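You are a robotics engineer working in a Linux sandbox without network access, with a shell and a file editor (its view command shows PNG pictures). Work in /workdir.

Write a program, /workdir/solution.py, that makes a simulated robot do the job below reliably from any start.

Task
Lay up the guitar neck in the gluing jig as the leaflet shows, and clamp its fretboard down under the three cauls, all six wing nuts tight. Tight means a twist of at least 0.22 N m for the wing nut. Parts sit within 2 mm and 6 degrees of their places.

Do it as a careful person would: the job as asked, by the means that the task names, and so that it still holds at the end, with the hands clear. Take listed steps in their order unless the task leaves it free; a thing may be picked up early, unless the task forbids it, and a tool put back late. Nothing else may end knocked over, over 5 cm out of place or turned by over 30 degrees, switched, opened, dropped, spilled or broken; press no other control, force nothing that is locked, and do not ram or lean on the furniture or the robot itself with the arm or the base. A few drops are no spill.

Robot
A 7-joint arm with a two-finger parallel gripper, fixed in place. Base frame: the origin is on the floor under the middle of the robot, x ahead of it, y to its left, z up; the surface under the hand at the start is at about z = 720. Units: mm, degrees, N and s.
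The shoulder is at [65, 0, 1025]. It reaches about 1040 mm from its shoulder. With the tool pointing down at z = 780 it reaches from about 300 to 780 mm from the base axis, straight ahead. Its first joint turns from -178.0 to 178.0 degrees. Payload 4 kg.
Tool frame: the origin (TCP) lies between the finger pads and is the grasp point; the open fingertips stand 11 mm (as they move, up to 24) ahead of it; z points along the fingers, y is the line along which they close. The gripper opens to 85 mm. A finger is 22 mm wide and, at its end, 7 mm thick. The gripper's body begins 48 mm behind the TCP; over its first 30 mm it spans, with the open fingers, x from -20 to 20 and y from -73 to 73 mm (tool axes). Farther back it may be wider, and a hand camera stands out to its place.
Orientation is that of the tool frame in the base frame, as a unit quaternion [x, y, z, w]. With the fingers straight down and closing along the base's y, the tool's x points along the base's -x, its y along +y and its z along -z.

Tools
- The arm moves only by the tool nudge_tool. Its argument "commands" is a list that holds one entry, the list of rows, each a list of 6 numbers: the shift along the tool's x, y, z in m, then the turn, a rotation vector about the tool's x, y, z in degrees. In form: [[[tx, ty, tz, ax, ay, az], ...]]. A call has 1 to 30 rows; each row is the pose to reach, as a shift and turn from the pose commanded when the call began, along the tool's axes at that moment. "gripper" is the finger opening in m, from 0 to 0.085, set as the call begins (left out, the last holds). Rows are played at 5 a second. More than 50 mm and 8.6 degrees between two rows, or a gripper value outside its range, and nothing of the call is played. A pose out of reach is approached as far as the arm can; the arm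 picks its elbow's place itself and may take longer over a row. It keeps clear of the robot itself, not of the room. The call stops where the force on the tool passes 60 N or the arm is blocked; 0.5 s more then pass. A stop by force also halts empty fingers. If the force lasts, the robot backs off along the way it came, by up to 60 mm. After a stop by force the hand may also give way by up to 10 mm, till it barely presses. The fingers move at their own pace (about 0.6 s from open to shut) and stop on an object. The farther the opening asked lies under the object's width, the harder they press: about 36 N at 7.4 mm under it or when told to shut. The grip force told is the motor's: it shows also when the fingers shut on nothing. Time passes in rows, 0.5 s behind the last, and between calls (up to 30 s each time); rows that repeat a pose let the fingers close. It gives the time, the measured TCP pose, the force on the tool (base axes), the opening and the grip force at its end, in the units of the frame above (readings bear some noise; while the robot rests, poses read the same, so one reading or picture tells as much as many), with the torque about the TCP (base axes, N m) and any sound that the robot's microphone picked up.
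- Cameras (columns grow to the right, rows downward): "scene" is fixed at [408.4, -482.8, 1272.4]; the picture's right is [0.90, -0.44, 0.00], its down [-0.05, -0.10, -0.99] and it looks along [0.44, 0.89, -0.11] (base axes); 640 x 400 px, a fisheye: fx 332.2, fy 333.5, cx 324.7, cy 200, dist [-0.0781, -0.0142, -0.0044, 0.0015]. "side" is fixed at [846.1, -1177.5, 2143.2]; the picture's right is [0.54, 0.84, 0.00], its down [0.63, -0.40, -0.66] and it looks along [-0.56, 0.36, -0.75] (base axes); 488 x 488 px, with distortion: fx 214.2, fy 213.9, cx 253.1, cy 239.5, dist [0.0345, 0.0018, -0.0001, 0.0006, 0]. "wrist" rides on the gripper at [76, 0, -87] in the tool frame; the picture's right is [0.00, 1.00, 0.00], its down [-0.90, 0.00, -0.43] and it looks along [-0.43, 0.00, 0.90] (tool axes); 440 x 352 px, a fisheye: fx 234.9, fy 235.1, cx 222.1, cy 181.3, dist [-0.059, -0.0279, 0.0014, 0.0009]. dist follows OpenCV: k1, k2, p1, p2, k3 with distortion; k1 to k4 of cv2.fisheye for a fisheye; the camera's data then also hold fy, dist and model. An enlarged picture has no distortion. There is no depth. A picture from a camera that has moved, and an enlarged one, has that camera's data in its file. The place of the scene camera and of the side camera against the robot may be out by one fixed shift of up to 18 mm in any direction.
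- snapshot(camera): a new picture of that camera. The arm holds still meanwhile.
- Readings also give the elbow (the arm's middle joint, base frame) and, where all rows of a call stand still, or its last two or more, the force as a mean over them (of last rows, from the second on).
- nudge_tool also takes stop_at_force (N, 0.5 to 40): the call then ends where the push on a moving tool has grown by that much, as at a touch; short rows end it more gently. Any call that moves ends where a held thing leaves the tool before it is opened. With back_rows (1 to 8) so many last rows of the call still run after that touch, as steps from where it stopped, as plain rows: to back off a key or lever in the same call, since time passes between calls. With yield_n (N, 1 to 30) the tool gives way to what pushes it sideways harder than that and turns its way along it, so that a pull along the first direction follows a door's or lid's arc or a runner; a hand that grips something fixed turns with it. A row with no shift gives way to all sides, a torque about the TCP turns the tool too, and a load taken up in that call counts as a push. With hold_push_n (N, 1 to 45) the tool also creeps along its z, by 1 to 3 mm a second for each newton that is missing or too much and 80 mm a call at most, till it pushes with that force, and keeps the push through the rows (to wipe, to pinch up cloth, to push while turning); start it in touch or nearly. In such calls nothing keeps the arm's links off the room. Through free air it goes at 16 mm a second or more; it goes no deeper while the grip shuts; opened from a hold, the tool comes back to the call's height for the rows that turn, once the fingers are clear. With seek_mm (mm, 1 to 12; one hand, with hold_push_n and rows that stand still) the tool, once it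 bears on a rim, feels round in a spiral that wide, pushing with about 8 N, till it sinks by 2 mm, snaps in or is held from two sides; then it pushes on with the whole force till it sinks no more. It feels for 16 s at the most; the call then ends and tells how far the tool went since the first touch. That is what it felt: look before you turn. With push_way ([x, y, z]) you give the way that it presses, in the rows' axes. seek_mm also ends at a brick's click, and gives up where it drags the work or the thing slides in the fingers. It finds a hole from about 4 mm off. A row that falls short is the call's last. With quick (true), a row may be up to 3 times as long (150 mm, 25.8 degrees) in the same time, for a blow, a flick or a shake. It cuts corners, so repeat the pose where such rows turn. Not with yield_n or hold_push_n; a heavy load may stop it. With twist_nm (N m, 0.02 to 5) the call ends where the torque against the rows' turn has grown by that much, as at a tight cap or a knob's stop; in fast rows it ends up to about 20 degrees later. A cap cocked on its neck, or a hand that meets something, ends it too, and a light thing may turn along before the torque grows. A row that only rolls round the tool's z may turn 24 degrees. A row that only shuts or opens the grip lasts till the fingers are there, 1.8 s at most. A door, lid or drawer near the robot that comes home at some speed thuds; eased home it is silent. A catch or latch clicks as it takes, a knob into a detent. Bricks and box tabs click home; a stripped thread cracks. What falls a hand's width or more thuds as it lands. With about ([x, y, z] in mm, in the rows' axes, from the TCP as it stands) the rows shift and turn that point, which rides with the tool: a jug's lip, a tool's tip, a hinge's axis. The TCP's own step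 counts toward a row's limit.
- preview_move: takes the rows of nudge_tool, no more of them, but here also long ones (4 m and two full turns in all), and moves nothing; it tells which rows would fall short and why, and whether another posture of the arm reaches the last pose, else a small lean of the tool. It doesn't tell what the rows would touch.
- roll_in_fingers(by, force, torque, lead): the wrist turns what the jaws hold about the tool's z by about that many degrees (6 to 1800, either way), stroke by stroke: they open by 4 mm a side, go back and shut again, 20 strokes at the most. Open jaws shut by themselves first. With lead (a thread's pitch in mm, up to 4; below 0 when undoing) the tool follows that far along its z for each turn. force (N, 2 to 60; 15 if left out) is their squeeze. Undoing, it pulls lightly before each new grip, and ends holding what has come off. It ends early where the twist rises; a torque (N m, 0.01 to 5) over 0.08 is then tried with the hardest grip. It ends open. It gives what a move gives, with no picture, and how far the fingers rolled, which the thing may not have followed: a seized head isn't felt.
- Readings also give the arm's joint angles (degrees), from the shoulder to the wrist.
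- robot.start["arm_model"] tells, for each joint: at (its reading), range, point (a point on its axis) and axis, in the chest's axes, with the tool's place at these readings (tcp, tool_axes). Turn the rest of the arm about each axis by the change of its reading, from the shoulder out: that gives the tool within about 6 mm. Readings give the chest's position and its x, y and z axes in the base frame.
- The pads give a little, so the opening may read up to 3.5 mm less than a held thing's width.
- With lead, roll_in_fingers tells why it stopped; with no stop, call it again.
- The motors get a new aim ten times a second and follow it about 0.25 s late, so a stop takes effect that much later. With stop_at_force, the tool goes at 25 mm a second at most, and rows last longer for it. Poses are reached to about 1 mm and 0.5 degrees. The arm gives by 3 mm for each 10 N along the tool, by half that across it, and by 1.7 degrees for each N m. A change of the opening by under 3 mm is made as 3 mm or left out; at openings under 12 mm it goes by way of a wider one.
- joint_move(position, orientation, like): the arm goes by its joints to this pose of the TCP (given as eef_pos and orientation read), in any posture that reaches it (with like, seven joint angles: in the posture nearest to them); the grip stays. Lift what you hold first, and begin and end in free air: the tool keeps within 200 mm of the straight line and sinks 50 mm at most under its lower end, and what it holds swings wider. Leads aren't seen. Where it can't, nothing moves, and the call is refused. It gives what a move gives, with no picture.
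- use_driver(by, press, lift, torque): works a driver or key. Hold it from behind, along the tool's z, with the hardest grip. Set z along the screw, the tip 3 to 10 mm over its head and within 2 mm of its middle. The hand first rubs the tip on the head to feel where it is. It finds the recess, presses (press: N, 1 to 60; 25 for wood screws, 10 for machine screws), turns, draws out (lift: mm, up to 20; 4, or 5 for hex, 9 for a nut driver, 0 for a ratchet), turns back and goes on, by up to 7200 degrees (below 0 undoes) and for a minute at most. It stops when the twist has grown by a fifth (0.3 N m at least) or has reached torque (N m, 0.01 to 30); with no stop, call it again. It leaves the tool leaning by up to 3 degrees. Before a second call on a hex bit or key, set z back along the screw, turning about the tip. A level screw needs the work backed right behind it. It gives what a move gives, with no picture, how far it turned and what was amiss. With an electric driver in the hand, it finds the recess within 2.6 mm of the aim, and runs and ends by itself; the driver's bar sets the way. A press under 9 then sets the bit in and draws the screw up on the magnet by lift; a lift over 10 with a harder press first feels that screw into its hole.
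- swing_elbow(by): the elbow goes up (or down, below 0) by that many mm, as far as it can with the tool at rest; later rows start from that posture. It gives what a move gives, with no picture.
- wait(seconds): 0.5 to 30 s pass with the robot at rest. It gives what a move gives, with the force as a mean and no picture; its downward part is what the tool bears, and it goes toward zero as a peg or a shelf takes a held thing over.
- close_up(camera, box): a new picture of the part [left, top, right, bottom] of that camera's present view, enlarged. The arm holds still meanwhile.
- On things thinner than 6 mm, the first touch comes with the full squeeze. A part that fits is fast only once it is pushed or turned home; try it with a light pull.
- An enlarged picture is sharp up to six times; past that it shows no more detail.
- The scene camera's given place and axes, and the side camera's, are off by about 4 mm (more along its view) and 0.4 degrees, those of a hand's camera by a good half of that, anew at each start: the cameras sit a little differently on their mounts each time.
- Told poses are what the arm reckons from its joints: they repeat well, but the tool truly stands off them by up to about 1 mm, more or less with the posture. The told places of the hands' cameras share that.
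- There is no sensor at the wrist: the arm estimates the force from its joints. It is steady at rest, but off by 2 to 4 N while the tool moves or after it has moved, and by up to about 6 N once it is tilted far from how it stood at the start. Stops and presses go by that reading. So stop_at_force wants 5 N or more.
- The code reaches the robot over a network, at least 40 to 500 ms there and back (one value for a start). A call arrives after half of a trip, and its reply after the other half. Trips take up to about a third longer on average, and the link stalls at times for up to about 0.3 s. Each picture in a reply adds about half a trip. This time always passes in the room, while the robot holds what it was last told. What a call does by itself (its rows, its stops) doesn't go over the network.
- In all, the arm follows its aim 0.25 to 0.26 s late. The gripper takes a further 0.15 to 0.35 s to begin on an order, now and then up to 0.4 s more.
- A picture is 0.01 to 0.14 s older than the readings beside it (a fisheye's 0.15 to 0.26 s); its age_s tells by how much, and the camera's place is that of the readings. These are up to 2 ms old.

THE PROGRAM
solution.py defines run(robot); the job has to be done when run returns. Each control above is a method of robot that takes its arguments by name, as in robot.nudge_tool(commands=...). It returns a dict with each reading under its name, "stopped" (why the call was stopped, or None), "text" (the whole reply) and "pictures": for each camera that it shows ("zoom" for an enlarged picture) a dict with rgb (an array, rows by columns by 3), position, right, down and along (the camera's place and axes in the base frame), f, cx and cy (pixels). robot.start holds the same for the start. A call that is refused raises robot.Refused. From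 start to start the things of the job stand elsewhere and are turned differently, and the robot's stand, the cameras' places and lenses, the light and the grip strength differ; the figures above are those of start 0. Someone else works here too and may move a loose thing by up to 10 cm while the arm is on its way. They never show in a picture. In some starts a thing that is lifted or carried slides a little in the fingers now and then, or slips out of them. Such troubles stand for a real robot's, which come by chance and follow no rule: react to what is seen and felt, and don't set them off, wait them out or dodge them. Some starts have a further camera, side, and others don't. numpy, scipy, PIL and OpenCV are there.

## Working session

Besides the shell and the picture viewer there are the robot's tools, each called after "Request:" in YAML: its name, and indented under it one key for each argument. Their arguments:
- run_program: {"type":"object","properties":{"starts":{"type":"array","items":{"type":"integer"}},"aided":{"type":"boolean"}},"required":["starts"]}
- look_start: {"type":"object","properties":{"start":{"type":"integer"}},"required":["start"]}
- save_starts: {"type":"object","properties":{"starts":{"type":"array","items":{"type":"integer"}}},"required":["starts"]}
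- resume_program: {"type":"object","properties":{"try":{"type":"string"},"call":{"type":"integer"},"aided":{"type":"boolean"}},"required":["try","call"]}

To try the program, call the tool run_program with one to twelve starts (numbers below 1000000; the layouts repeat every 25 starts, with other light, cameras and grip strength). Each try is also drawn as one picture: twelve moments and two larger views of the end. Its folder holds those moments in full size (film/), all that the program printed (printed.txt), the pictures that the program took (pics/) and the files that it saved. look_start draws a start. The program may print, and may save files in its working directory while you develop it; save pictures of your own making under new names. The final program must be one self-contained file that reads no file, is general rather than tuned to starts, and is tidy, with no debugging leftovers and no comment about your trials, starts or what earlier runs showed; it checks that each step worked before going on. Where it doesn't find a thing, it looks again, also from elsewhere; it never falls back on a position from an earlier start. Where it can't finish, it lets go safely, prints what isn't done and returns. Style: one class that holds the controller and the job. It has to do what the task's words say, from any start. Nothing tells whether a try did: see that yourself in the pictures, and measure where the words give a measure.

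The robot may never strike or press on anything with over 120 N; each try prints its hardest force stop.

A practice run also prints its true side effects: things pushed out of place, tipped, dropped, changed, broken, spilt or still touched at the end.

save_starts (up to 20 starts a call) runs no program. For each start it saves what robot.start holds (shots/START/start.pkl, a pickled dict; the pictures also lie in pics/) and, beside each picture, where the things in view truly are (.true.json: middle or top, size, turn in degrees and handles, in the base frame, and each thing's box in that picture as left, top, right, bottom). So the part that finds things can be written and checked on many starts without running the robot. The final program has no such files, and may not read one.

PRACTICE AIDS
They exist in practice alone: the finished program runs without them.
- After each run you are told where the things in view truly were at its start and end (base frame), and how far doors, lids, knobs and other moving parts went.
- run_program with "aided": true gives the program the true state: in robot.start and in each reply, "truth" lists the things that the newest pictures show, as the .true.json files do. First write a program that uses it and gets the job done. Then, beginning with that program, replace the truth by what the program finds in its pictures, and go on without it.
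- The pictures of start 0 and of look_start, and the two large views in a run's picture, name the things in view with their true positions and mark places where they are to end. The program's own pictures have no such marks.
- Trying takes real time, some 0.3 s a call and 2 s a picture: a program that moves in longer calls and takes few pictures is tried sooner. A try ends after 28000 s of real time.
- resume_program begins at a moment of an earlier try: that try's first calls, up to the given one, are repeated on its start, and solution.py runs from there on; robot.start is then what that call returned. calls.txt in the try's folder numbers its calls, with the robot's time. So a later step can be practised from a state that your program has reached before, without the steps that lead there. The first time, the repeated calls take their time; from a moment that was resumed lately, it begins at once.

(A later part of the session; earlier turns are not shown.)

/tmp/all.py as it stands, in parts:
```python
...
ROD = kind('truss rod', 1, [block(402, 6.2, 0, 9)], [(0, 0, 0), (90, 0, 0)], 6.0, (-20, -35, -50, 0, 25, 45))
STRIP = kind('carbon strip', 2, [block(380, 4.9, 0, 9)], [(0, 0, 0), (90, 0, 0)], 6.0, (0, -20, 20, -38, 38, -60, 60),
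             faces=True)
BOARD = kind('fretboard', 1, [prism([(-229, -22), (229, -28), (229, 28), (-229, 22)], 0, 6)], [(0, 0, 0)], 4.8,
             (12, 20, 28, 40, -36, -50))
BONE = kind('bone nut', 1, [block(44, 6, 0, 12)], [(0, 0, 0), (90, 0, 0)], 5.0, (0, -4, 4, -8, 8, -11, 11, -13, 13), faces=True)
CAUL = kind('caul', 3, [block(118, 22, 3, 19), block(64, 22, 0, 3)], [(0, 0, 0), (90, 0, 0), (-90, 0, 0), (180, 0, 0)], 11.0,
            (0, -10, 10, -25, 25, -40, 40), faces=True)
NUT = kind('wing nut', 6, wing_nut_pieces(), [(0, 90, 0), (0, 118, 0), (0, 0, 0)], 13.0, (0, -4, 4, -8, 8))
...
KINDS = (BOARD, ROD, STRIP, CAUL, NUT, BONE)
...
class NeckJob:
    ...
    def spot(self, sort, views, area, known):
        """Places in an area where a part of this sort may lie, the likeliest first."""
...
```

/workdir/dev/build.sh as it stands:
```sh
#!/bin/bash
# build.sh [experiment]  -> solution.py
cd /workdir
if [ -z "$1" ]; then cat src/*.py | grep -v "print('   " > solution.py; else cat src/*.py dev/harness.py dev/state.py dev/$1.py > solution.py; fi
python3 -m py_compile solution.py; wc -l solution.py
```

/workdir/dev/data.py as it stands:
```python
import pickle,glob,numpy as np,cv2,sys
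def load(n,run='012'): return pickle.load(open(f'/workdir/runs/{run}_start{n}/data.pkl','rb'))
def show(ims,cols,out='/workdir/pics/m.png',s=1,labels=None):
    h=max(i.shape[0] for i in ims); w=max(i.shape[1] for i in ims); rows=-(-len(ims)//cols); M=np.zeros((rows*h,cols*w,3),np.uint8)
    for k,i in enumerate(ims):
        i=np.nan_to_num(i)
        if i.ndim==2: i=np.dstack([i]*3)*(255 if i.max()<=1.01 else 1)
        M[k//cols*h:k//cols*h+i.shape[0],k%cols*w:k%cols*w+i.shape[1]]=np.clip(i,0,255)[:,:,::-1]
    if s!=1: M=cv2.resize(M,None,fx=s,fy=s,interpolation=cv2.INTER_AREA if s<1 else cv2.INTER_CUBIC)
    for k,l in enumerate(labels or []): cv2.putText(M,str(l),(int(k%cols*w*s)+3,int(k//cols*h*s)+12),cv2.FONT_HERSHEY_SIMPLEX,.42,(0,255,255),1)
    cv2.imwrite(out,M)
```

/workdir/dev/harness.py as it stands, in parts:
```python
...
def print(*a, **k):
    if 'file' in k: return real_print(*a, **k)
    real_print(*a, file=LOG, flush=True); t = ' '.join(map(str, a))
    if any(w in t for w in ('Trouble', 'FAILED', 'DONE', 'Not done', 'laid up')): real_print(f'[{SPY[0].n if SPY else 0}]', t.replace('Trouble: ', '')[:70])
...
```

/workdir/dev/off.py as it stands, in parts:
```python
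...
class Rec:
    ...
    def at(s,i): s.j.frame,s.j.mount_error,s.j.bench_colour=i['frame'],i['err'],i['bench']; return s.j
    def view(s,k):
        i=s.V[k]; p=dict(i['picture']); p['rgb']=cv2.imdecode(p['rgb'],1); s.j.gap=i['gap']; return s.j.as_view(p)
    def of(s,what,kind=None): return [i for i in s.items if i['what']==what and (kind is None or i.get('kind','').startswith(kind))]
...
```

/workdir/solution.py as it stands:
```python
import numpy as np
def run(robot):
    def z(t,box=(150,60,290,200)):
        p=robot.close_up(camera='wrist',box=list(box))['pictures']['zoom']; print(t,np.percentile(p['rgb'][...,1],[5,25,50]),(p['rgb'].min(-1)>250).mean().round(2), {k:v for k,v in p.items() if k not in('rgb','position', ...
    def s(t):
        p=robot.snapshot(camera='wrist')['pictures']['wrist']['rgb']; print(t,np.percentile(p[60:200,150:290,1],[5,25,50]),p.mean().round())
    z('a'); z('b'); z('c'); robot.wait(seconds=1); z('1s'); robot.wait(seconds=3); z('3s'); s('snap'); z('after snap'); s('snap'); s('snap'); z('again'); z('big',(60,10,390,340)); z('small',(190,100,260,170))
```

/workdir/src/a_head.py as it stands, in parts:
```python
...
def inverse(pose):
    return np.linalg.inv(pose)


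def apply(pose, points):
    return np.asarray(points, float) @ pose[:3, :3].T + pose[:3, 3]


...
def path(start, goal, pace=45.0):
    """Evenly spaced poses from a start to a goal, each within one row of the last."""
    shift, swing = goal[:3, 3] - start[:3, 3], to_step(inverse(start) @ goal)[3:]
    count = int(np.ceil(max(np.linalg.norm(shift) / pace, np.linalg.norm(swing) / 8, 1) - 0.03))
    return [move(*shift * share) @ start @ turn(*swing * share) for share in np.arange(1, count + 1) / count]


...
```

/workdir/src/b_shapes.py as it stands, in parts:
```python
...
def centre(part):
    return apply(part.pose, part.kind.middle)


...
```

```bash
cd /workdir/dev; cat off.py; nproc; ls ../runs | sed 's/_start.*//' | sort | uniq -c | tail -30; time python3 t51.py "carbon strip,wing nut,truss rod,fretboard" 036,049
```

```text
import sys,pickle,glob; sys.path.insert(0,'/workdir/dev')
for f in sorted(glob.glob('/workdir/src/*.py')): exec(compile(open(f).read() if False else '', f, 'exec'))
exec(compile(''.join(open(f).read() for f in sorted(glob.glob('/workdir/src/*.py'))),'/tmp/all.py','exec'))
open('/tmp/all.py','w').write(''.join(open(f).read() for f in sorted(glob.glob('/workdir/src/*.py'))))
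from data import load, show
from lay import truth, frame
np.set_printoptions(precision=2,suppress=True,linewidth=170)
def mkjob(n):
    return NeckJob(SimpleNamespace(start=pickle.load(open(f'/workdir/shots/{n%25}/start.pkl','rb'))))
def draw(job,view,P,im=None,col=(255,0,0),z=2):
    im=cv2.resize(view.picture['rgb'],None,fx=z,fy=z,interpolation=cv2.INTER_CUBIC) if im is None else im
    for u,v in job.pixels(view,P):
        if abs(u)<2000 and abs(v)<2000: cv2.circle(im,(int(round((u+.5)*z-.5)),int(round((v+.5)*z-.5))),1 if z>1 else 0,col,-1)
    return im
NAME={'truss rod':ROD,'carbon strip':STRIP,'slotted fretboard':BOARD,'bone nut':BONE,'cork-faced caul':CAUL,'wing nut':NUT}
def bench_col(j,V): j.bench_colour=np.median(np.vstack([v.log[j.bare_bench(v)][::7] for v in V]),axis=0)

BYNAME={k.name:k for k in KINDS}
class Rec:
    def __init__(s,run):
        s.dir=f'/workdir/runs/{run}'; s.n=int(s.dir.split('start')[1]); s.items=[]; f=open(s.dir+'/rec.pkl','rb')
        while True:
            try: s.items.append(pickle.load(f))
            except Exception: break
        s.V={i['id']:i for i in s.items if i['what']=='view'}; s.j=mkjob(s.n); s.j.mount=move(75.5,-.4,-86.8)@move(*-s.j.mount[:3,3])@s.j.mount
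    def at(s,i): s.j.frame,s.j.mount_error,s.j.bench_colour=i['frame'],i['err'],i['bench']; return s.j
    def view(s,k):
        i=s.V[k]; p=dict(i['picture']); p['rgb']=cv2.imdecode(p['rgb'],1); s.j.gap=i['gap']; return s.j.as_view(p)
    def of(s,what,kind=None): return [i for i in s.items if i['what']==what and (kind is None or i.get('kind','').startswith(kind))]
def outline(j,v,p,z=1):
    P=silhouette(shown_pieces(p.kind,p.pose),v,inverse(j.camera(v))@p.pose); return draw(j,v,apply(p.pose,P[:,0]),z=z)
def from_state(run,n=None):
    d=f'/workdir/runs/{run}'; st=int(run.split('start')[1])
    ns=sorted(int(f.split('state')[-1][:-4]) for f in glob.glob(d+'/state*.pkl')); n=n or ns[-1]
    S=pickle.load(open(f'{d}/state{n}.pkl','rb')); j=mkjob(st); vars(j).update(S[0])
    j.parts=[SimpleNamespace(**dict(p,kind=BYNAME[p['kind']])) for p in S[1]]; return j
2
      1 020
      1 021
      1 022
      1 023
      4 024
      1 025
     12 026
     12 027
      1 031
      1 032
      1 033
      1 034
      1 035
     12 036
      1 037
      1 038
      1 039
      1 040
      1 041
      1 042
      1 043
      1 044
      1 045
      1 046
     12 047
      5 049
      1 050
      1 051
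      1 052
      1 053
carbon strip 33 true, 33 accepted; xy err max 1.6 z err [-4.4  -3.28 -1.6  -0.22  3.3 ]
   True 0.52 0.88 was 0.52 0.88 049_start16 80 [-1.   0.2 -2. ] [-75. -96.  12.] tilt 2
   True 0.53 0.89 was 0.53 0.89 036_start51 77 [-0.  -0.9  1.7] [-75. -96.  15.] tilt 0
   True 0.57 0.89 was 0.57 0.89 049_start16 108 [-0.3  0.  -4.4] [ -75. -130.    9.] tilt 1
   True 0.59 0.88 was 0.59 0.88 036_start51 104 [-0.2 -0.9 -2.3] [ -75. -130.   11.] tilt 1
   True 0.6 0.87 was 0.6 0.88 036_start59 77 [ 0.9 -1.  -0.3] [-74. -96.  13.] tilt 0
   True 0.71 0.77 was 0.35 0.73 036_start52 110 [ 0.3  1.2 -1.6] [-73. -98.  13.] tilt 90
wing nut 188 true, 155 accepted; xy err max 2.3 z err [-11.    -1.4   -0.2    0.76   2.1 ]
   False -0.0 0.11 was -0.0 0.11 036_start54 370 [-5.1 -2.6  5.2] [ -70. -167.   15.] tilt 117
   False -0.02 0.14 was -0.02 0.14 036_start55 272 [-5.1  1.   4.1] [ -67. -132.   15.] tilt 84
   False 0.15 0.22 was 0.15 0.22 036_start61 250 [-4.5 -0.2  2.6] [ -72. -166.   12.] tilt 66
   False 0.21 0.22 was 0.21 0.22 036_start53 543 [-4.4 -2.4  1.3] [ -71. -168.   12.] tilt 119
   False 0.24 0.19 was 0.24 0.19 036_start60 308 [-5.5 -1.6 -0.7] [ -72. -167.   10.] tilt 124
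   False 0.26 0.22 was 0.26 0.22 036_start53 629 [  3.3  -1.5 -12.4] [ -82. -131.   -2.] tilt 147
truss rod 16 true, 16 accepted; xy err max 10.3 z err [-1.3  -1.15 -0.5   0.    0.1 ]
   True 0.82 0.82 was 0.82 0.82 036_start51 51 [ 9.  -1.2 -0.9] [ -66. -164.   12.] tilt 0
   True 0.82 0.86 was 0.82 0.85 036_start59 51 [ 9.  -1.2  0. ] [ -66. -164.   14.] tilt 1
   True 0.84 0.87 was 0.84 0.87 036_start55 55 [9.6 0.5 0. ] [ -66. -164.   13.] tilt 0
   True 0.83 0.9 was 0.83 0.9 036_start53 51 [ 9.3  0.3 -0.8] [ -66. -164.   13.] tilt 0
   True 0.85 0.88 was 0.85 0.88 036_start57 53 [ 8.2  0.1 -1. ] [ -66. -164.   12.] tilt 0
   True 0.83 0.91 was 0.83 0.91 036_start52 51 [ 9.1  0.4 -0.3] [ -66. -164.   13.] tilt 0
fretboard 15 true, 15 accepted; xy err max 1.5 z err [-0.9  -0.86  0.    1.14  1.3 ]
   True 0.87 0.85 was 0.87 0.85 036_start55 133 [ 1.5  0.2 -0.9] [ -74. -220.   10.] tilt 1
   True 0.88 0.88 was 0.88 0.88 049_start18 136 [ 1.2 -0.3  0.3] [ -75. -220.   12.] tilt 0
   True 0.89 0.88 was 0.89 0.88 036_start59 129 [-0.  -0.8  0.9] [ -75. -220.   13.] tilt 0
   True 0.89 0.89 was 0.89 0.89 036_start57 131 [-0.7  1.  -0.9] [ -75. -220.   10.] tilt 1
   True 0.89 0.94 was 0.89 0.94 036_start50 131 [ 0.7 -0.6 -0.1] [ -75. -220.   12.] tilt 1
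   True 0.91 0.92 was 0.91 0.92 036_start54 131 [ 0.4  0.5 -0.5] [ -75. -220.   11.] tilt 1
real	1m18.348s
user	2m22.968s
sys	0m0.749s
```

```bash
cd /workdir/dev; cat > t52.py <<'E'
# re-run the first survey's spot on recorded views with the present code
from off import *
import os
from multiprocessing import Pool
TN={'truss rod':ROD,'carbon strip':STRIP,'slotted fretboard':BOARD,'bone nut':BONE,'cork-faced caul':CAUL,'wing nut':NUT}
def one(run):
    R=Rec(run); S=R.of('spot')
    if not S: return run,'none'
    i=S[0]; j=R.at(i); V=[R.view(k) for k in i['views']]; j.parts=[]; out=[]
    T=[]
    for k in i['views']:
        for t in R.V[k]['truth']:
            c=apply(inverse(j.frame),t['centre'])
            if t['name'] in TN and not any(np.linalg.norm(c-u[1])<1 for u in T): T.append((TN[t['name']],c))
    for sort in KINDS:
        F=j.spot(sort,V,(-660,460,-340,150),j.parts); j.parts+=F[:sort.count]
        ok=[min([np.linalg.norm((centre(p)-c)[:2]) for s,c in T if s is sort],default=99)<(20 if sort.long else 9) for p in F]
        good=[round(float(p.score),2) for p,o in zip(F,ok) if o]; bad=[round(float(p.score),2) for p,o in zip(F,ok) if not o]
        out.append(f"{sort.name[:4]} {min(good,default=0)}/{max(bad,default=0)}"+('' if sum(ok[:sort.count])==sort.count else ' !!!'))
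    return run,' | '.join(out)
PRE=sys.argv[1].split(',')
runs=sorted(r for r in os.listdir('/workdir/runs') if r[:3] in PRE and os.path.exists(f'/workdir/runs/{r}/rec.pkl'))
with Pool(2) as P:
    for r in P.imap(one,runs): print(*r)
E
time python3 t52.py 027,036,049
```

```text
027_start25 fret 0.87/0.27 | trus 0.79/0 | carb 0.46/0.3 | caul 0.86/0.35 | wing 0.76/0.3 | bone 0.86/0.61
027_start26 fret 0.85/0.27 | trus 0.93/0 | carb 0.58/0.33 | caul 0.85/0.35 | wing 0.74/0.51 | bone 0.81/0.68
027_start27 fret 0.85/0.28 | trus 0.86/0 | carb 0.48/0.32 | caul 0.85/0.32 | wing 0.82/0.32 | bone 0.8/0.6
027_start28 none
027_start29 fret 0.88/0.27 | trus 0.97/0 | carb 0.58/0.23 | caul 0.85/0.35 | wing 0.74/0.47 | bone 0.8/0.5
027_start30 fret 0.84/0.27 | trus 0.84/0 | carb 0.47/0.27 | caul 0.72/0.37 | wing 0.59/0.37 | bone 0.59/0.59 !!!
027_start31 fret 0.85/0.28 | trus 0.87/0 | carb 0.53/0.31 | caul 0.8/0.32 | wing 0.76/0.22 | bone 0.78/0.65
027_start32 fret 0.85/0.28 | trus 0.9/0 | carb 0.48/0.27 | caul 0.84/0.39 | wing 0.82/0.57 | bone 0.88/0.64
027_start33 fret 0.84/0.28 | trus 0.92/0 | carb 0.53/0.27 | caul 0.85/0.42 | wing 0.82/0 | bone 0.75/0.62
027_start34 fret 0.86/0.29 | trus 0.92/0 | carb 0.53/0.31 | caul 0.76/0.42 | wing 0.75/0.24 | bone 0.76/0.6
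027_start35 fret 0.84/0.28 | trus 0.84/0 | carb 0.49/0.25 | caul 0.84/0.31 | wing 0.74/0.21 | bone 0.86/0.58
027_start36 fret 0.85/0.29 | trus 0.9/0 | carb 0.54/0.3 | caul 0.88/0.48 | wing 0.67/0.22 | bone 0.85/0.61
036_start50 fret 0.86/0.26 | trus 0.92/0 | carb 0.58/0.31 | caul 0.33/0.32 | wing 0.8/0.32 | bone 0.61/0.58
036_start51 fret 0.85/0.29 | trus 0.84/0 | carb 0.48/0.28 | caul 0.86/0.35 | wing 0.74/0 | bone 0.84/0.61
036_start52 fret 0.85/0.29 | trus 0.85/0 | carb 0.47/0.28 | caul 0.85/0.33 | wing 0.71/0 | bone 0.88/0.6
036_start53 fret 0.84/0.29 | trus 0.93/0 | carb 0.54/0.33 | caul 0.86/0.45 | wing 0.6/0.22 | bone 0.92/0.57
036_start54 fret 0.89/0.27 | trus 0.93/0 | carb 0.55/0.27 | caul 0.83/0.26 | wing 0.71/0.23 | bone 0.75/0.47
036_start55 fret 0.83/0.27 | trus 0.87/0 | carb 0.48/0.27 | caul 0.79/0.36 | wing 0.71/0.22 | bone 0.84/0.56
036_start56 fret 0.84/0.28 | trus 0.82/0 | carb 0.48/0.34 | caul 0.8/0.32 | wing 0.75/0.24 | bone 0.78/0.62
036_start57 fret 0.85/0.28 | trus 0.89/0 | carb 0.52/0.24 | caul 0.82/0.36 | wing 0.82/0.47 | bone 0.88/0.62
036_start58 fret 0.84/0.28 | trus 0.94/0 | carb 0.53/0.29 | caul 0.82/0.44 | wing 0.86/0.37 | bone 0.85/0.63
036_start59 fret 0.86/0.28 | trus 0.91/0 | carb 0.54/0.29 | caul 0.86/0.43 | wing 0.76/0.2 | bone 0.88/0.58
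036_start60 fret 0.85/0.28 | trus 0.89/0 | carb 0.56/0.27 | caul 0.86/0.36 | wing 0.82/0.22 | bone 0.86/0.59
036_start61 fret 0.84/0.28 | trus 0.91/0 | carb 0.48/0.31 | caul 0.87/0.45 | wing 0.75/0.23 | bone 0.78/0.6
049_start15 fret 0.87/0.28 | trus 0.9/0 | carb 0.57/0.37 | caul 0.4/0.39 | wing 0.86/0.49 | bone 0.91/0.71
049_start16 fret 0.84/0.29 | trus 0.87/0 | carb 0.47/0.26 | caul 0.85/0.32 | wing 0.72/0.27 | bone 0.84/0.62
049_start18 fret 0.84/0.25 | trus 0.97/0 | carb 0.56/0.23 | caul 0.5/0.29 | wing 0.81/0.54 | bone 0.58/0.47
049_start19 fret 0.87/0.27 | trus 0.93/0 | carb 0.55/0.25 | caul 0.8/0.34 | wing 0.72/0.36 | bone 0.75/0.66
049_start21 none
real	4m11.682s
user	7m50.999s
sys	0m8.475s
```

```bash
cd /workdir; dev/build.sh exp_a
```

```text
1877 solution.py
```

Request:
run_program:
  starts: [21,16,18,15,19,37,38,39,42,45,47,48]
  aided: true

```text
start 21: the program ran to its end; ended at 2182 s after 859 calls; force stops 0; side effects: none; picture: runs/054_start21/film.png
truly, at the start (base frame, mm): truss rod middle [316.0, 359.0, 733.0], turned -45.0 degrees; carbon strip middle [340.0, 383.0, 733.0], turned -45.0 degrees; carbon strip middle [364.0, 407.0, 733.0], turned -45.0 degrees; slotted fretboard middle [276.0, 319.0, 731.0], turned -45.0 degrees; bone nut middle [578.0, 192.0, 726.0], turned -147.0 degrees; cork-faced caul middle [508.0, 126.0, 729.0], turned -37.0 degrees; cork-faced caul middle [555.0, 99.0, 729.0], turned -49.0 degrees; cork-faced caul middle [606.0, 29.0, 729.0], turned -22.0 degrees; wing nut middle [188.0, 575.0, 727.0], turned -147.0 degrees; wing nut middle [187.0, 766.0, 727.0], turned 12.0 degrees; wing nut middle [103.0, 659.0, 727.0], turned -123.0 degrees; wing nut middle [23.0, 669.0,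 727.0], turned -12.0 degrees; wing nut middle [13.0, 540.0, 727.0], turned -120.0 degrees; wing nut middle [47.0, 485.0, 727.0], turned -104.0 degrees
truly, at the end (base frame, mm): truss rod middle [483.0, 424.0, 755.0], turned -45.0 degrees; carbon strip middle [482.0, 405.0, 755.0], turned -45.0 degrees; carbon strip middle [502.0, 424.0, 755.0], turned -45.0 degrees; slotted fretboard middle [491.0, 416.0, 763.0], turned -45.0 degrees; bone nut middle [327.0, 581.0, 763.0], turned 135.0 degrees; cork-faced caul middle [605.0, 302.0, 775.0], turned -45.0 degrees; cork-faced caul middle [485.0, 423.0, 775.0], turned -45.0 degrees; cork-faced caul middle [365.0, 542.0, 775.0], turned -45.0 degrees; wing nut middle [639.0, 334.0, 795.0], turned 131.0 degrees; wing nut middle [518.0, 455.0, 795.0], turned 35.0 degrees; wing nut middle [452.0, 388.0, 795.0], turned -1.0 degrees; wing nut middle [398.0, 575.0, 795.0], turned 51.0 degrees; wing nut middle [572.0, 268.0, 795.0], turned 2.0 degrees; wing nut middle [332.0, 508.0, 795.0], turned -170.0 degrees; leaflet middle [542.0, 661.0, 853.0], turned -36.0 degrees
truly, parts that move: tool box lid turns from 0 (shut) to 105 (open) degrees: -0 at the start, -0 to -0 on the way, -0 at the end; right tool box catch turns from 0 (shut) to 100 (open) degrees: -0 at the start, -0 to -0 on the way, -0 at the end
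[855] The neck is laid up, and all six wing nuts are tight.

start 16: the program ran to its end; ended at 795 s after 321 calls; force stops 0; side effects: none; picture: runs/054_start16/film.png
truly, at the start (base frame, mm): truss rod middle [422.0, 323.0, 733.0], turned -45.0 degrees; carbon strip middle [446.0, 347.0, 733.0], turned -45.0 degrees; carbon strip middle [470.0, 371.0, 733.0], turned -45.0 degrees; slotted fretboard middle [383.0, 283.0, 731.0], turned -45.0 degrees; bone nut middle [576.0, 305.0, 726.0], turned 43.0 degrees; cork-faced caul middle [645.0, 133.0, 729.0], turned -45.0 degrees; cork-faced caul middle [700.0, 64.0, 729.0], turned 145.0 degrees; cork-faced caul middle [770.0, 22.0, 729.0], turned 161.0 degrees; wing nut middle [272.0, 695.0, 727.0], turned -131.0 degrees; wing nut middle [141.0, 706.0, 727.0], turned 138.0 degrees; wing nut middle [297.0, 542.0, 727.0], turned -43.0 degrees; wing nut middle [213.0, 650.0, 727.0], turned 134.0 degrees; wing nut middle [178.0, 564.0, 728.0], turned -39.0 degrees; wing nut middle [132.0, 650.0, 727.0], turned -139.0 degrees
truly, at the end (base frame, mm): truss rod middle [589.0, 389.0, 755.0], turned -45.0 degrees; carbon strip middle [588.0, 370.0, 755.0], turned -45.0 degrees; carbon strip middle [608.0, 390.0, 755.0], turned -45.0 degrees; slotted fretboard middle [597.0, 381.0, 763.0], turned -45.0 degrees; bone nut middle [576.0, 305.0, 726.0], turned 43.0 degrees; cork-faced caul middle [645.0, 133.0, 729.0], turned -45.0 degrees; cork-faced caul middle [700.0, 64.0, 729.0], turned 145.0 degrees; cork-faced caul middle [770.0, 22.0, 729.0], turned 161.0 degrees; wing nut middle [272.0, 695.0, 727.0], turned -131.0 degrees; wing nut middle [141.0, 706.0, 727.0], turned 138.0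 degrees; wing nut middle [297.0, 542.0, 727.0], turned -43.0 degrees; wing nut middle [213.0, 650.0, 727.0], turned 134.0 degrees; wing nut middle [178.0, 564.0, 728.0], turned -39.0 degrees; wing nut middle [132.0, 650.0, 727.0], turned -139.0 degrees; leaflet middle [708.0, 572.0, 853.0], turned -50.0 degrees
[160] the hand has no room to take the bone nut.
[182] the hand has no room to take the bone nut.
[204] the hand has no room to take the bone nut.
[226] the hand has no room to take the bone nut.
[248] the hand has no room to take the bone nut.
[270] the hand has no room to take the bone nut.
[292] the hand has no room to take the bone nut.
[314] the hand has no room to take the bone nut.
[317] Not done: the bone nut, a caul, a caul, a caul, a wing nut, a wing nut

start 18: the program ran to its end; ended at 2166 s after 877 calls; force stops 0; side effects: none; picture: runs/054_start18/film.png
truly, at the start (base frame, mm): truss rod middle [427.0, 80.0, 733.0], turned -90.0 degrees; carbon strip middle [461.0, 80.0, 733.0], turned -90.0 degrees; carbon strip middle [495.0, 80.0, 733.0], turned -90.0 degrees; slotted fretboard middle [371.0, 80.0, 731.0], turned -90.0 degrees; bone nut middle [309.0, -155.0, 726.0], turned -177.0 degrees; cork-faced caul middle [619.0, -330.0, 729.0], turned -122.0 degrees; cork-faced caul middle [412.0, -269.0, 729.0], turned -70.0 degrees; cork-faced caul middle [451.0, -347.0, 729.0], turned 79.0 degrees; wing nut middle [307.0, 225.0, 727.0], turned -61.0 degrees; wing nut middle [330.0, 370.0, 727.0], turned 71.0 degrees; wing nut middle [465.0, 452.0, 727.0], turned 109.0 degrees; wing nut middle [402.0, 523.0, 727.0], turned 73.0 degrees; wing nut middle [532.0, 521.0, 727.0], turned 34.0 degrees; wing nut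 middle [540.0, 452.0, 727.0], turned 148.0 degrees
truly, at the end (base frame, mm): truss rod middle [591.0, 9.0, 755.0], turned -90.0 degrees; carbon strip middle [577.0, -4.0, 755.0], turned -90.0 degrees; carbon strip middle [605.0, -5.0, 755.0], turned -90.0 degrees; slotted fretboard middle [591.0, -3.0, 763.0], turned -90.0 degrees; bone nut middle [590.0, 230.0, 763.0], turned -90.0 degrees; cork-faced caul middle [590.0, 4.0, 775.0], turned -90.0 degrees; cork-faced caul middle [591.0, -166.0, 775.0], turned -90.0 degrees; cork-faced caul middle [591.0, 174.0, 775.0], turned 90.0 degrees; wing nut middle [544.0, -165.0, 795.0], turned 140.0 degrees; wing nut middle [638.0, 5.0, 795.0], turned -39.0 degrees; wing nut middle [638.0, -165.0, 795.0], turned 6.0 degrees; wing nut middle [638.0, 175.0, 795.0], turned -10.0 degrees; wing nut middle [544.0, 5.0, 795.0], turned -67.0 degrees; wing nut middle [544.0, 175.0, 795.0], turned -24.0 degrees; leaflet middle [796.0, 99.0, 853.0], turned -86.0 degrees
truly, parts that move: tool box lid turns from 0 (shut) to 105 (open) degrees: -0 at the start, -0 to -0 on the way, -0 at the end; right tool box catch turns from 0 (shut) to 100 (open) degrees: -0 at the start, -0 to -0 on the way, -0 at the end
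[225] the caul is no longer where it was.
[506] the wing nut slipped out of the fingers.
[720] the wing nut slipped out of the fingers.
[873] The neck is laid up, and all six wing nuts are tight.

start 15: the program ran to its end; ended at 2233 s after 964 calls; force stops 0; side effects: none; picture: runs/054_start15/film.png
truly, at the start (base frame, mm): truss rod middle [245.0, 429.0, 733.0], turned -45.0 degrees; carbon strip middle [270.0, 453.0, 733.0], turned -45.0 degrees; carbon strip middle [294.0, 477.0, 733.0], turned -45.0 degrees; slotted fretboard middle [206.0, 390.0, 731.0], turned -45.0 degrees; bone nut middle [448.0, 278.0, 726.0], turned -175.0 degrees; cork-faced caul middle [672.0, 249.0, 729.0], turned 165.0 degrees; cork-faced caul middle [440.0, 186.0, 729.0], turned 120.0 degrees; cork-faced caul middle [534.0, 121.0, 729.0], turned 4.0 degrees; wing nut middle [-82.0, 739.0, 727.0], turned 119.0 degrees; wing nut middle [76.0, 721.0, 727.0], turned -33.0 degrees; wing nut middle [118.0, 829.0, 727.0], turned 179.0 degrees; wing nut middle [94.0, 614.0, 727.0], turned 42.0 degrees; wing nut middle [8.0, 661.0, 728.0], turned -61.0 degrees; wing nut middle [0.0, 553.0, 727.0], turned 65.0 degrees
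truly, at the end (base frame, mm): truss rod middle [412.0, 495.0, 755.0], turned -45.0 degrees; carbon strip middle [411.0, 475.0, 755.0], turned -45.0 degrees; carbon strip middle [431.0, 495.0, 755.0], turned -45.0 degrees; slotted fretboard middle [420.0, 486.0, 763.0], turned -45.0 degrees; bone nut middle [255.0, 651.0, 763.0], turned 136.0 degrees; cork-faced caul middle [415.0, 492.0, 775.0], turned 135.0 degrees; cork-faced caul middle [535.0, 371.0, 775.0], turned 135.0 degrees; cork-faced caul middle [295.0, 612.0, 775.0], turned -45.0 degrees; wing nut middle [501.0, 339.0, 795.0], turned -61.0 degrees; wing nut middle [448.0, 525.0, 795.0], turned 48.0 degrees; wing nut middle [381.0, 459.0, 795.0], turned -160.0 degrees; wing nut middle [328.0, 646.0, 795.0], turned 100.0 degrees; wing nut middle [568.0, 405.0, 795.0], turned -60.0 degrees; wing nut middle [261.0, 579.0, 795.0], turned 18.0 degrees; leaflet middle [483.0, 728.0, 853.0], turned -39.0 degrees
truly, parts that move: tool box lid turns from 0 (shut) to 105 (open) degrees: -0 at the start, -0 to -0 on the way, -0 at the end; right tool box catch turns from 0 (shut) to 100 (open) degrees: -0 at the start, -0 to -0 on the way, -0 at the end
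[208] the caul is no longer where it was.
[349] the wing nut has not run down its thread.
[959] The neck is laid up, and all six wing nuts are tight.

start 19: the program ran to its end; ended at 1955 s after 770 calls; force stops 0; side effects: none; picture: runs/054_start19/film.png
truly, at the start (base frame, mm): truss rod middle [316.0, 429.0, 733.0], turned -45.0 degrees; carbon strip middle [340.0, 453.0, 733.0], turned -45.0 degrees; carbon strip middle [364.0, 477.0, 733.0], turned -45.0 degrees; slotted fretboard middle [276.0, 390.0, 731.0], turned -45.0 degrees; bone nut middle [696.0, 263.0, 726.0], turned 82.0 degrees; cork-faced caul middle [549.0, 281.0, 729.0], turned -121.0 degrees; cork-faced caul middle [582.0, 105.0, 729.0], turned 123.0 degrees; cork-faced caul middle [516.0, 161.0, 729.0], turned 130.0 degrees; wing nut middle [-37.0, 633.0, 727.0], turned -41.0 degrees; wing nut middle [146.0, 643.0, 729.0], turned -155.0 degrees; wing nut middle [24.0, 749.0, 727.0], turned -65.0 degrees; wing nut middle [104.0, 779.0, 727.0], turned 16.0 degrees; wing nut middle [-18.0, 692.0, 727.0], turned 117.0 degrees; wing nut middle [58.0, 566.0, 726.0], turned -76.0 degrees
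truly, at the end (base frame, mm): truss rod middle [483.0, 494.0, 755.0], turned -45.0 degrees; carbon strip middle [483.0, 475.0, 755.0], turned -45.0 degrees; carbon strip middle [502.0, 495.0, 755.0], turned -45.0 degrees; slotted fretboard middle [491.0, 487.0, 763.0], turned -45.0 degrees; bone nut middle [326.0, 651.0, 763.0], turned 135.0 degrees; cork-faced caul middle [606.0, 372.0, 775.0], turned -45.0 degrees; cork-faced caul middle [366.0, 612.0, 775.0], turned 135.0 degrees; cork-faced caul middle [485.0, 492.0, 775.0], turned 135.0 degrees; wing nut middle [398.0, 646.0, 795.0], turned 156.0 degrees; wing nut middle [332.0, 579.0, 795.0], turned -159.0 degrees; wing nut middle [572.0, 339.0, 795.0], turned 166.0 degrees; wing nut middle [639.0, 405.0, 795.0], turned 61.0 degrees; wing nut middle [452.0, 459.0, 795.0], turned 20.0 degrees; wing nut middle [518.0, 525.0, 795.0], turned 79.0 degrees; leaflet middle [579.0, 671.0, 853.0], turned -49.0 degrees
truly, parts that move: tool box lid turns from 0 (shut) to 105 (open) degrees: -0 at the start, -0 to -0 on the way, -0 at the end
[766] The neck is laid up, and all six wing nuts are tight.

start 37: the program ran to its end; ended at 2107 s after 796 calls; force stops 0; side effects: none; picture: runs/054_start37/film.png
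truly, at the start (base frame, mm): truss rod middle [477.0, 180.0, 733.0], turned -90.0 degrees; carbon strip middle [511.0, 180.0, 733.0], turned -90.0 degrees; carbon strip middle [545.0, 180.0, 733.0], turned -90.0 degrees; slotted fretboard middle [421.0, 180.0, 731.0], turned -90.0 degrees; bone nut middle [541.0, -44.0, 726.0], turned 130.0 degrees; cork-faced caul middle [495.0, -97.0, 729.0], turned -82.0 degrees; cork-faced caul middle [527.0, -217.0, 729.0], turned -83.0 degrees; cork-faced caul middle [562.0, -279.0, 729.0], turned -97.0 degrees; wing nut middle [389.0, 577.0, 727.0], turned -108.0 degrees; wing nut middle [389.0, 654.0, 727.0], turned -12.0 degrees; wing nut middle [441.0, 475.0, 728.0], turned 43.0 degrees; wing nut middle [473.0, 593.0, 727.0], turned 6.0 degrees; wing nut middle [498.0, 511.0, 729.0], turned 19.0 degrees
truly, at the end (base frame, mm): truss rod middle [641.0, 109.0, 755.0], turned -90.0 degrees; carbon strip middle [627.0, 96.0, 755.0], turned -90.0 degrees; carbon strip middle [655.0, 96.0, 755.0], turned -90.0 degrees; slotted fretboard middle [641.0, 97.0, 763.0], turned -90.0 degrees; bone nut middle [640.0, 329.0, 763.0], turned 90.0 degrees; cork-faced caul middle [642.0, -65.0, 775.0], turned -90.0 degrees; cork-faced caul middle [642.0, 105.0, 775.0], turned -90.0 degrees; cork-faced caul middle [642.0, 276.0, 775.0], turned -90.0 degrees; wing nut middle [688.0, 275.0, 795.0], turned 111.0 degrees; wing nut middle [594.0, 105.0, 795.0], turned -27.0 degrees; wing nut middle [594.0, 275.0, 795.0], turned -55.0 degrees; wing nut middle [594.0, -65.0, 795.0], turned -43.0 degrees; wing nut middle [688.0, 105.0, 795.0], turned -17.0 degrees; wing nut middle [688.0, -65.0, 795.0], turned 1.0 degrees; leaflet middle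 [863.0, 178.0, 853.0], turned -82.0 degrees
truly, parts that move: right tool box catch turns from 0 (shut) to 100 (open) degrees: -0 at the start, -0 to -0 on the way, -0 at the end; tool box lid turns from 0 (shut) to 105 (open) degrees: -0 at the start, -0 to -0 on the way, -0 at the end
[792] The neck is laid up, and all six wing nuts are tight.

start 38: the program ran to its end; ended at 2731 s after 1026 calls; force stops 0; side effects: none; picture: runs/054_start38/film.png
truly, at the start (base frame, mm): truss rod middle [477.0, 80.0, 733.0], turned -90.0 degrees; carbon strip middle [511.0, 80.0, 733.0], turned -90.0 degrees; carbon strip middle [550.0, 126.0, 730.0], turned -87.0 degrees; slotted fretboard middle [421.0, 80.0, 731.0], turned -90.0 degrees; bone nut middle [535.0, -131.0, 726.0], turned 82.0 degrees; cork-faced caul middle [601.0, -323.0, 729.0], turned -162.0 degrees; cork-faced caul middle [443.0, -208.0, 729.0], turned 69.0 degrees; cork-faced caul middle [515.0, -348.0, 729.0], turned 32.0 degrees; wing nut middle [647.0, 471.0, 727.0], turned 88.0 degrees; wing nut middle [379.0, 496.0, 727.0], turned -107.0 degrees; wing nut middle [527.0, 493.0, 727.0], turned 167.0 degrees; wing nut middle [358.0, 119.0, 727.0], turned -66.0 degrees; wing nut middle [488.0, 405.0, 728.0], turned 172.0 degrees; wing nut middle [453.0, 512.0, 727.0], turned 62.0 degrees; leaflet middle [847.0, 1.0, 853.0], turned -89.0 degrees
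truly, at the end (base frame, mm): truss rod middle [641.0, 9.0, 755.0], turned -90.0 degrees; carbon strip middle [627.0, -5.0, 755.0], turned -90.0 degrees; carbon strip middle [655.0, -5.0, 755.0], turned -90.0 degrees; slotted fretboard middle [641.0, -3.0, 763.0], turned -90.0 degrees; bone nut middle [641.0, 230.0, 763.0], turned 90.0 degrees; cork-faced caul middle [640.0, 4.0, 775.0], turned -90.0 degrees; cork-faced caul middle [642.0, -166.0, 775.0], turned 90.0 degrees; cork-faced caul middle [641.0, 174.0, 775.0], turned 90.0 degrees; wing nut middle [688.0, -165.0, 795.0], turned -2.0 degrees; wing nut middle [688.0, 175.0, 795.0], turned 125.0 degrees; wing nut middle [688.0, 5.0, 795.0], turned -149.0 degrees; wing nut middle [594.0, 5.0, 795.0], turned -44.0 degrees; wing nut middle [594.0, -165.0, 795.0], turned 104.0 degrees; wing nut middle [594.0, 175.0, 795.0], turned -28.0 degrees; leaflet middle [847.0, 1.0, 853.0], turned -89.0 degrees
truly, parts that move: tool box lid turns from 0 (shut) to 105 (open) degrees: -0 at the start, -0 to -0 on the way, -0 at the end; right tool box catch turns from 0 (shut) to 100 (open) degrees: -0 at the start, -0 to -0 on the way, -0 at the end
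[354] the caul does not go into its place.
[765] the wing nut slipped out of the fingers.
[1022] The neck is laid up, and all six wing nuts are tight.

start 39: the program ran to its end; ended at 2479 s after 913 calls; force stops 0; side effects: none; picture: runs/054_start39/film.png
truly, at the start (base frame, mm): truss rod middle [577.0, 80.0, 733.0], turned -90.0 degrees; carbon strip middle [611.0, 80.0, 733.0], turned -90.0 degrees; carbon strip middle [645.0, 80.0, 733.0], turned -90.0 degrees; slotted fretboard middle [521.0, 80.0, 731.0], turned -90.0 degrees; bone nut middle [466.0, -135.0, 726.0], turned -170.0 degrees; cork-faced caul middle [582.0, -185.0, 729.0], turned -96.0 degrees; cork-faced caul middle [575.0, -259.0, 729.0], turned -116.0 degrees; cork-faced caul middle [661.0, -342.0, 729.0], turned 77.0 degrees; wing nut middle [480.0, 350.0, 727.0], turned 74.0 degrees; wing nut middle [577.0, 433.0, 728.0], turned 153.0 degrees; wing nut middle [641.0, 559.0, 727.0], turned -108.0 degrees; wing nut middle [510.0, 497.0, 727.0], turned -176.0 degrees; wing nut middle [649.0, 314.0, 727.0], turned 12.0 degrees; wing nut middle [726.0, 461.0, 727.0], turned -65.0 degrees
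truly, at the end (base frame, mm): truss rod middle [741.0, 9.0, 755.0], turned -90.0 degrees; carbon strip middle [727.0, -5.0, 755.0], turned -90.0 degrees; carbon strip middle [755.0, -4.0, 755.0], turned -90.0 degrees; slotted fretboard middle [741.0, -4.0, 763.0], turned -90.0 degrees; bone nut middle [741.0, 229.0, 763.0], turned 90.0 degrees; cork-faced caul middle [742.0, 5.0, 775.0], turned -90.0 degrees; cork-faced caul middle [741.0, 175.0, 775.0], turned -90.0 degrees; cork-faced caul middle [741.0, -165.0, 775.0], turned 90.0 degrees; wing nut middle [694.0, 175.0, 795.0], turned -29.0 degrees; wing nut middle [694.0, 5.0, 795.0], turned 148.0 degrees; wing nut middle [694.0, -165.0, 795.0], turned -3.0 degrees; wing nut middle [788.0, 175.0, 795.0], turned 100.0 degrees; wing nut middle [788.0, -165.0, 795.0], turned 10.0 degrees; wing nut middle [788.0, 5.0, 795.0], turned -118.0 degrees; leaflet middle [936.0, 41.0, 853.0], turned -91.0 degrees
truly, parts that move: tool box lid turns from 0 (shut) to 105 (open) degrees: -0 at the start, -0 to -0 on the way, -0 at the end
[418] the fingers did not shut on the wing nut.
[459] the wing nut is no longer where it was.
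[909] The neck is laid up, and all six wing nuts are tight.

start 42: the program ran to its end; ended at 2364 s after 993 calls; force stops 0; side effects: none; picture: runs/054_start42/film.png
truly, at the start (base frame, mm): truss rod middle [281.0, 394.0, 733.0], turned -45.0 degrees; carbon strip middle [305.0, 418.0, 733.0], turned -45.0 degrees; carbon strip middle [329.0, 442.0, 733.0], turned -45.0 degrees; slotted fretboard middle [241.0, 354.0, 731.0], turned -45.0 degrees; bone nut middle [714.0, 260.0, 726.0], turned 116.0 degrees; cork-faced caul middle [445.0, 172.0, 729.0], turned -42.0 degrees; cork-faced caul middle [589.0, 101.0, 729.0], turned -66.0 degrees; cork-faced caul middle [536.0, 187.0, 729.0], turned -53.0 degrees; wing nut middle [-115.0, 706.0, 727.0], turned 138.0 degrees; wing nut middle [110.0, 754.0, 727.0], turned 31.0 degrees; wing nut middle [-52.0, 640.0, 727.0], turned -12.0 degrees; wing nut middle [-36.0, 574.0, 727.0], turned 125.0 degrees; wing nut middle [61.0, 545.0, 727.0], turned -132.0 degrees; wing nut middle [68.0, 782.0, 727.0], turned -117.0 degrees
truly, at the end (base frame, mm): truss rod middle [447.0, 460.0, 755.0], turned -45.0 degrees; carbon strip middle [447.0, 440.0, 755.0], turned -45.0 degrees; carbon strip middle [467.0, 460.0, 755.0], turned -45.0 degrees; slotted fretboard middle [455.0, 451.0, 763.0], turned -45.0 degrees; bone nut middle [291.0, 616.0, 763.0], turned 135.0 degrees; cork-faced caul middle [569.0, 337.0, 775.0], turned -45.0 degrees; cork-faced caul middle [329.0, 578.0, 775.0], turned -45.0 degrees; cork-faced caul middle [450.0, 457.0, 775.0], turned -45.0 degrees; wing nut middle [417.0, 423.0, 795.0], turned 5.0 degrees; wing nut middle [483.0, 490.0, 795.0], turned 50.0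 degrees; wing nut middle [296.0, 544.0, 795.0], turned -11.0 degrees; wing nut middle [363.0, 610.0, 795.0], turned 68.0 degrees; wing nut middle [603.0, 370.0, 795.0], turned -167.0 degrees; wing nut middle [537.0, 303.0, 795.0], turned 7.0 degrees; leaflet middle [519.0, 698.0, 853.0], turned -49.0 degrees
truly, parts that move: tool box lid turns from 0 (shut) to 105 (open) degrees: -0 at the start, -0 to -0 on the way, -0 at the end
[116] the carbon strip slipped out of the fingers.
[178] the fretboard slipped out of the fingers.
[494] the wing nut slipped out of the fingers.
[591] the wing nut slipped out of the fingers.
[779] the wing nut slipped out of the fingers.
[989] The neck is laid up, and all six wing nuts are tight.

start 45: the program ran to its end; ended at 2420 s after 1078 calls; force stops 0; side effects: none; picture: runs/054_start45/film.png
truly, at the start (base frame, mm): truss rod middle [281.0, 394.0, 733.0], turned -45.0 degrees; carbon strip middle [305.0, 418.0, 733.0], turned -45.0 degrees; carbon strip middle [329.0, 442.0, 733.0], turned -45.0 degrees; slotted fretboard middle [241.0, 354.0, 731.0], turned -45.0 degrees; bone nut middle [700.0, 269.0, 726.0], turned 75.0 degrees; cork-faced caul middle [492.0, 220.0, 729.0], turned -43.0 degrees; cork-faced caul middle [490.0, 150.0, 729.0], turned 134.0 degrees; cork-faced caul middle [575.0, 94.0, 729.0], turned 58.0 degrees; wing nut middle [146.0, 590.0, 727.0], turned 18.0 degrees; wing nut middle [140.0, 828.0, 727.0], turned -167.0 degrees; wing nut middle [-71.0, 670.0, 727.0], turned -154.0 degrees; wing nut middle [-7.0, 686.0, 727.0], turned 98.0 degrees; wing nut middle [33.0, 547.0, 731.0], turned 150.0 degrees; wing nut middle [76.0, 597.0, 729.0], turned -135.0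 degrees
truly, at the end (base frame, mm): truss rod middle [447.0, 459.0, 755.0], turned -45.0 degrees; carbon strip middle [447.0, 440.0, 755.0], turned -45.0 degrees; carbon strip middle [466.0, 460.0, 755.0], turned -45.0 degrees; slotted fretboard middle [456.0, 451.0, 763.0], turned -45.0 degrees; bone nut middle [291.0, 616.0, 763.0], turned 135.0 degrees; cork-faced caul middle [451.0, 456.0, 775.0], turned -45.0 degrees; cork-faced caul middle [330.0, 577.0, 775.0], turned 135.0 degrees; cork-faced caul middle [571.0, 336.0, 775.0], turned 135.0 degrees; wing nut middle [363.0, 610.0, 795.0], turned 76.0 degrees; wing nut middle [537.0, 303.0, 795.0], turned 3.0 degrees; wing nut middle [603.0, 370.0, 795.0], turned 64.0 degrees; wing nut middle [483.0, 490.0, 795.0], turned 48.0 degrees; wing nut middle [296.0, 544.0, 795.0], turned 1.0 degrees; wing nut middle [417.0, 423.0, 795.0], turned 9.0 degrees; leaflet middle [596.0, 602.0, 853.0], turned -48.0 degrees
truly, parts that move: tool box lid turns from 0 (shut) to 105 (open) degrees: -0 at the start, -0 to -0 on the way, -0 at the end
[214] the hand has no room to take the caul.
[535] the wing nut slipped out of the fingers.
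[811] the wing nut slipped out of the fingers.
[841] the wing nut slipped out of the fingers.
[1074] The neck is laid up, and all six wing nuts are tight.

start 47: the program ran to its end; ended at 2623 s after 974 calls; force stops 0; side effects: none; picture: runs/054_start47/film.png
truly, at the start (base frame, mm): truss rod middle [352.0, 394.0, 733.0], turned -45.0 degrees; carbon strip middle [376.0, 418.0, 733.0], turned -45.0 degrees; carbon strip middle [400.0, 442.0, 733.0], turned -45.0 degrees; slotted fretboard middle [312.0, 354.0, 731.0], turned -45.0 degrees; bone nut middle [641.0, 177.0, 726.0], turned -37.0 degrees; cork-faced caul middle [536.0, 161.0, 729.0], turned -14.0 degrees; cork-faced caul middle [731.0, 193.0, 729.0], turned 116.0 degrees; cork-faced caul middle [613.0, 70.0, 729.0], turned -62.0 degrees; wing nut middle [113.0, 741.0, 727.0], turned 148.0 degrees; wing nut middle [197.0, 598.0, 727.0], turned -63.0 degrees; wing nut middle [183.0, 708.0, 727.0], turned 42.0 degrees; wing nut middle [230.0, 625.0, 727.0], turned -50.0 degrees; wing nut middle [112.0, 522.0, 727.0], turned -143.0 degrees; wing nut middle [132.0, 805.0, 727.0], turned -54.0 degrees
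truly, at the end (base frame, mm): truss rod middle [518.0, 460.0, 755.0], turned -45.0 degrees; carbon strip middle [518.0, 440.0, 755.0], turned -45.0 degrees; carbon strip middle [537.0, 460.0, 755.0], turned -45.0 degrees; slotted fretboard middle [527.0, 451.0, 763.0], turned -45.0 degrees; bone nut middle [362.0, 616.0, 763.0], turned 135.0 degrees; cork-faced caul middle [520.0, 457.0, 775.0], turned -45.0 degrees; cork-faced caul middle [640.0, 337.0, 775.0], turned 135.0 degrees; cork-faced caul middle [400.0, 578.0, 775.0], turned -45.0 degrees; wing nut middle [554.0, 490.0, 795.0], turned 51.0 degrees; wing nut middle [674.0, 370.0, 795.0], turned -153.0 degrees; wing nut middle [607.0, 303.0, 795.0], turned 67.0 degrees; wing nut middle [434.0, 610.0, 795.0], turned 130.0 degrees; wing nut middle [367.0, 544.0, 795.0], turned 151.0 degrees; wing nut middle [487.0, 423.0, 795.0], turned -148.0 degrees; leaflet middle [645.0, 608.0, 853.0], turned -41.0 degrees
truly, parts that move: tool box lid turns from 0 (shut) to 105 (open) degrees: -0 at the start, -0 to -0 on the way, -0 at the end
[164] the bone nut slipped out of the fingers.
[188] the bone nut is no longer where it was.
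[970] The neck is laid up, and all six wing nuts are tight.

start 48: the program ran to its end; ended at 2548 s after 1093 calls; force stops 0; side effects: none; picture: runs/054_start48/film.png
truly, at the start (base frame, mm): truss rod middle [281.0, 323.0, 733.0], turned -45.0 degrees; carbon strip middle [305.0, 347.0, 733.0], turned -45.0 degrees; carbon strip middle [329.0, 371.0, 733.0], turned -45.0 degrees; slotted fretboard middle [241.0, 283.0, 731.0], turned -45.0 degrees; bone nut middle [491.0, 189.0, 726.0], turned -32.0 degrees; cork-faced caul middle [493.0, 129.0, 729.0], turned 142.0 degrees; cork-faced caul middle [554.0, -13.0, 729.0], turned -54.0 degrees; cork-faced caul middle [616.0, 131.0, 729.0], turned -36.0 degrees; wing nut middle [130.0, 591.0, 727.0], turned 145.0 degrees; wing nut middle [57.0, 704.0, 727.0], turned -18.0 degrees; wing nut middle [-50.0, 558.0, 727.0], turned -96.0 degrees; wing nut middle [171.0, 557.0, 727.0], turned 122.0 degrees; wing nut middle [138.0, 697.0, 727.0], turned -12.0 degrees; wing nut middle [22.0, 642.0, 727.0], turned -83.0 degrees
truly, at the end (base frame, mm): truss rod middle [448.0, 388.0, 755.0], turned -45.0 degrees; carbon strip middle [447.0, 370.0, 755.0], turned -45.0 degrees; carbon strip middle [466.0, 389.0, 755.0], turned -45.0 degrees; slotted fretboard middle [455.0, 380.0, 763.0], turned -45.0 degrees; bone nut middle [291.0, 545.0, 763.0], turned -45.0 degrees; cork-faced caul middle [570.0, 265.0, 775.0], turned -45.0 degrees; cork-faced caul middle [449.0, 385.0, 775.0], turned -45.0 degrees; cork-faced caul middle [329.0, 506.0, 775.0], turned -45.0 degrees; wing nut middle [483.0, 419.0, 795.0], turned 39.0 degrees; wing nut middle [296.0, 473.0, 795.0], turned 11.0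 degrees; wing nut middle [363.0, 539.0, 795.0], turned 153.0 degrees; wing nut middle [537.0, 233.0, 795.0], turned 0.0 degrees; wing nut middle [417.0, 353.0, 795.0], turned 2.0 degrees; wing nut middle [603.0, 299.0, 795.0], turned 15.0 degrees; leaflet middle [506.0, 631.0, 853.0], turned -48.0 degrees
truly, parts that move: tool box lid turns from 0 (shut) to 105 (open) degrees: -0 at the start, -0 to -0 on the way, -0 at the end; right tool box catch turns from 0 (shut) to 100 (open) degrees: -0 at the start, -0 to -0 on the way, -0 at the end
[58] the truss rod slipped out of the fingers.
[229] the caul slipped out of the fingers.
[293] the caul slipped out of the fingers.
[375] the wing nut slipped out of the fingers.
[405] the wing nut slipped out of the fingers.
[895] the wing nut slipped out of the fingers.
[1089] The neck is laid up, and all six wing nuts are tight.
```

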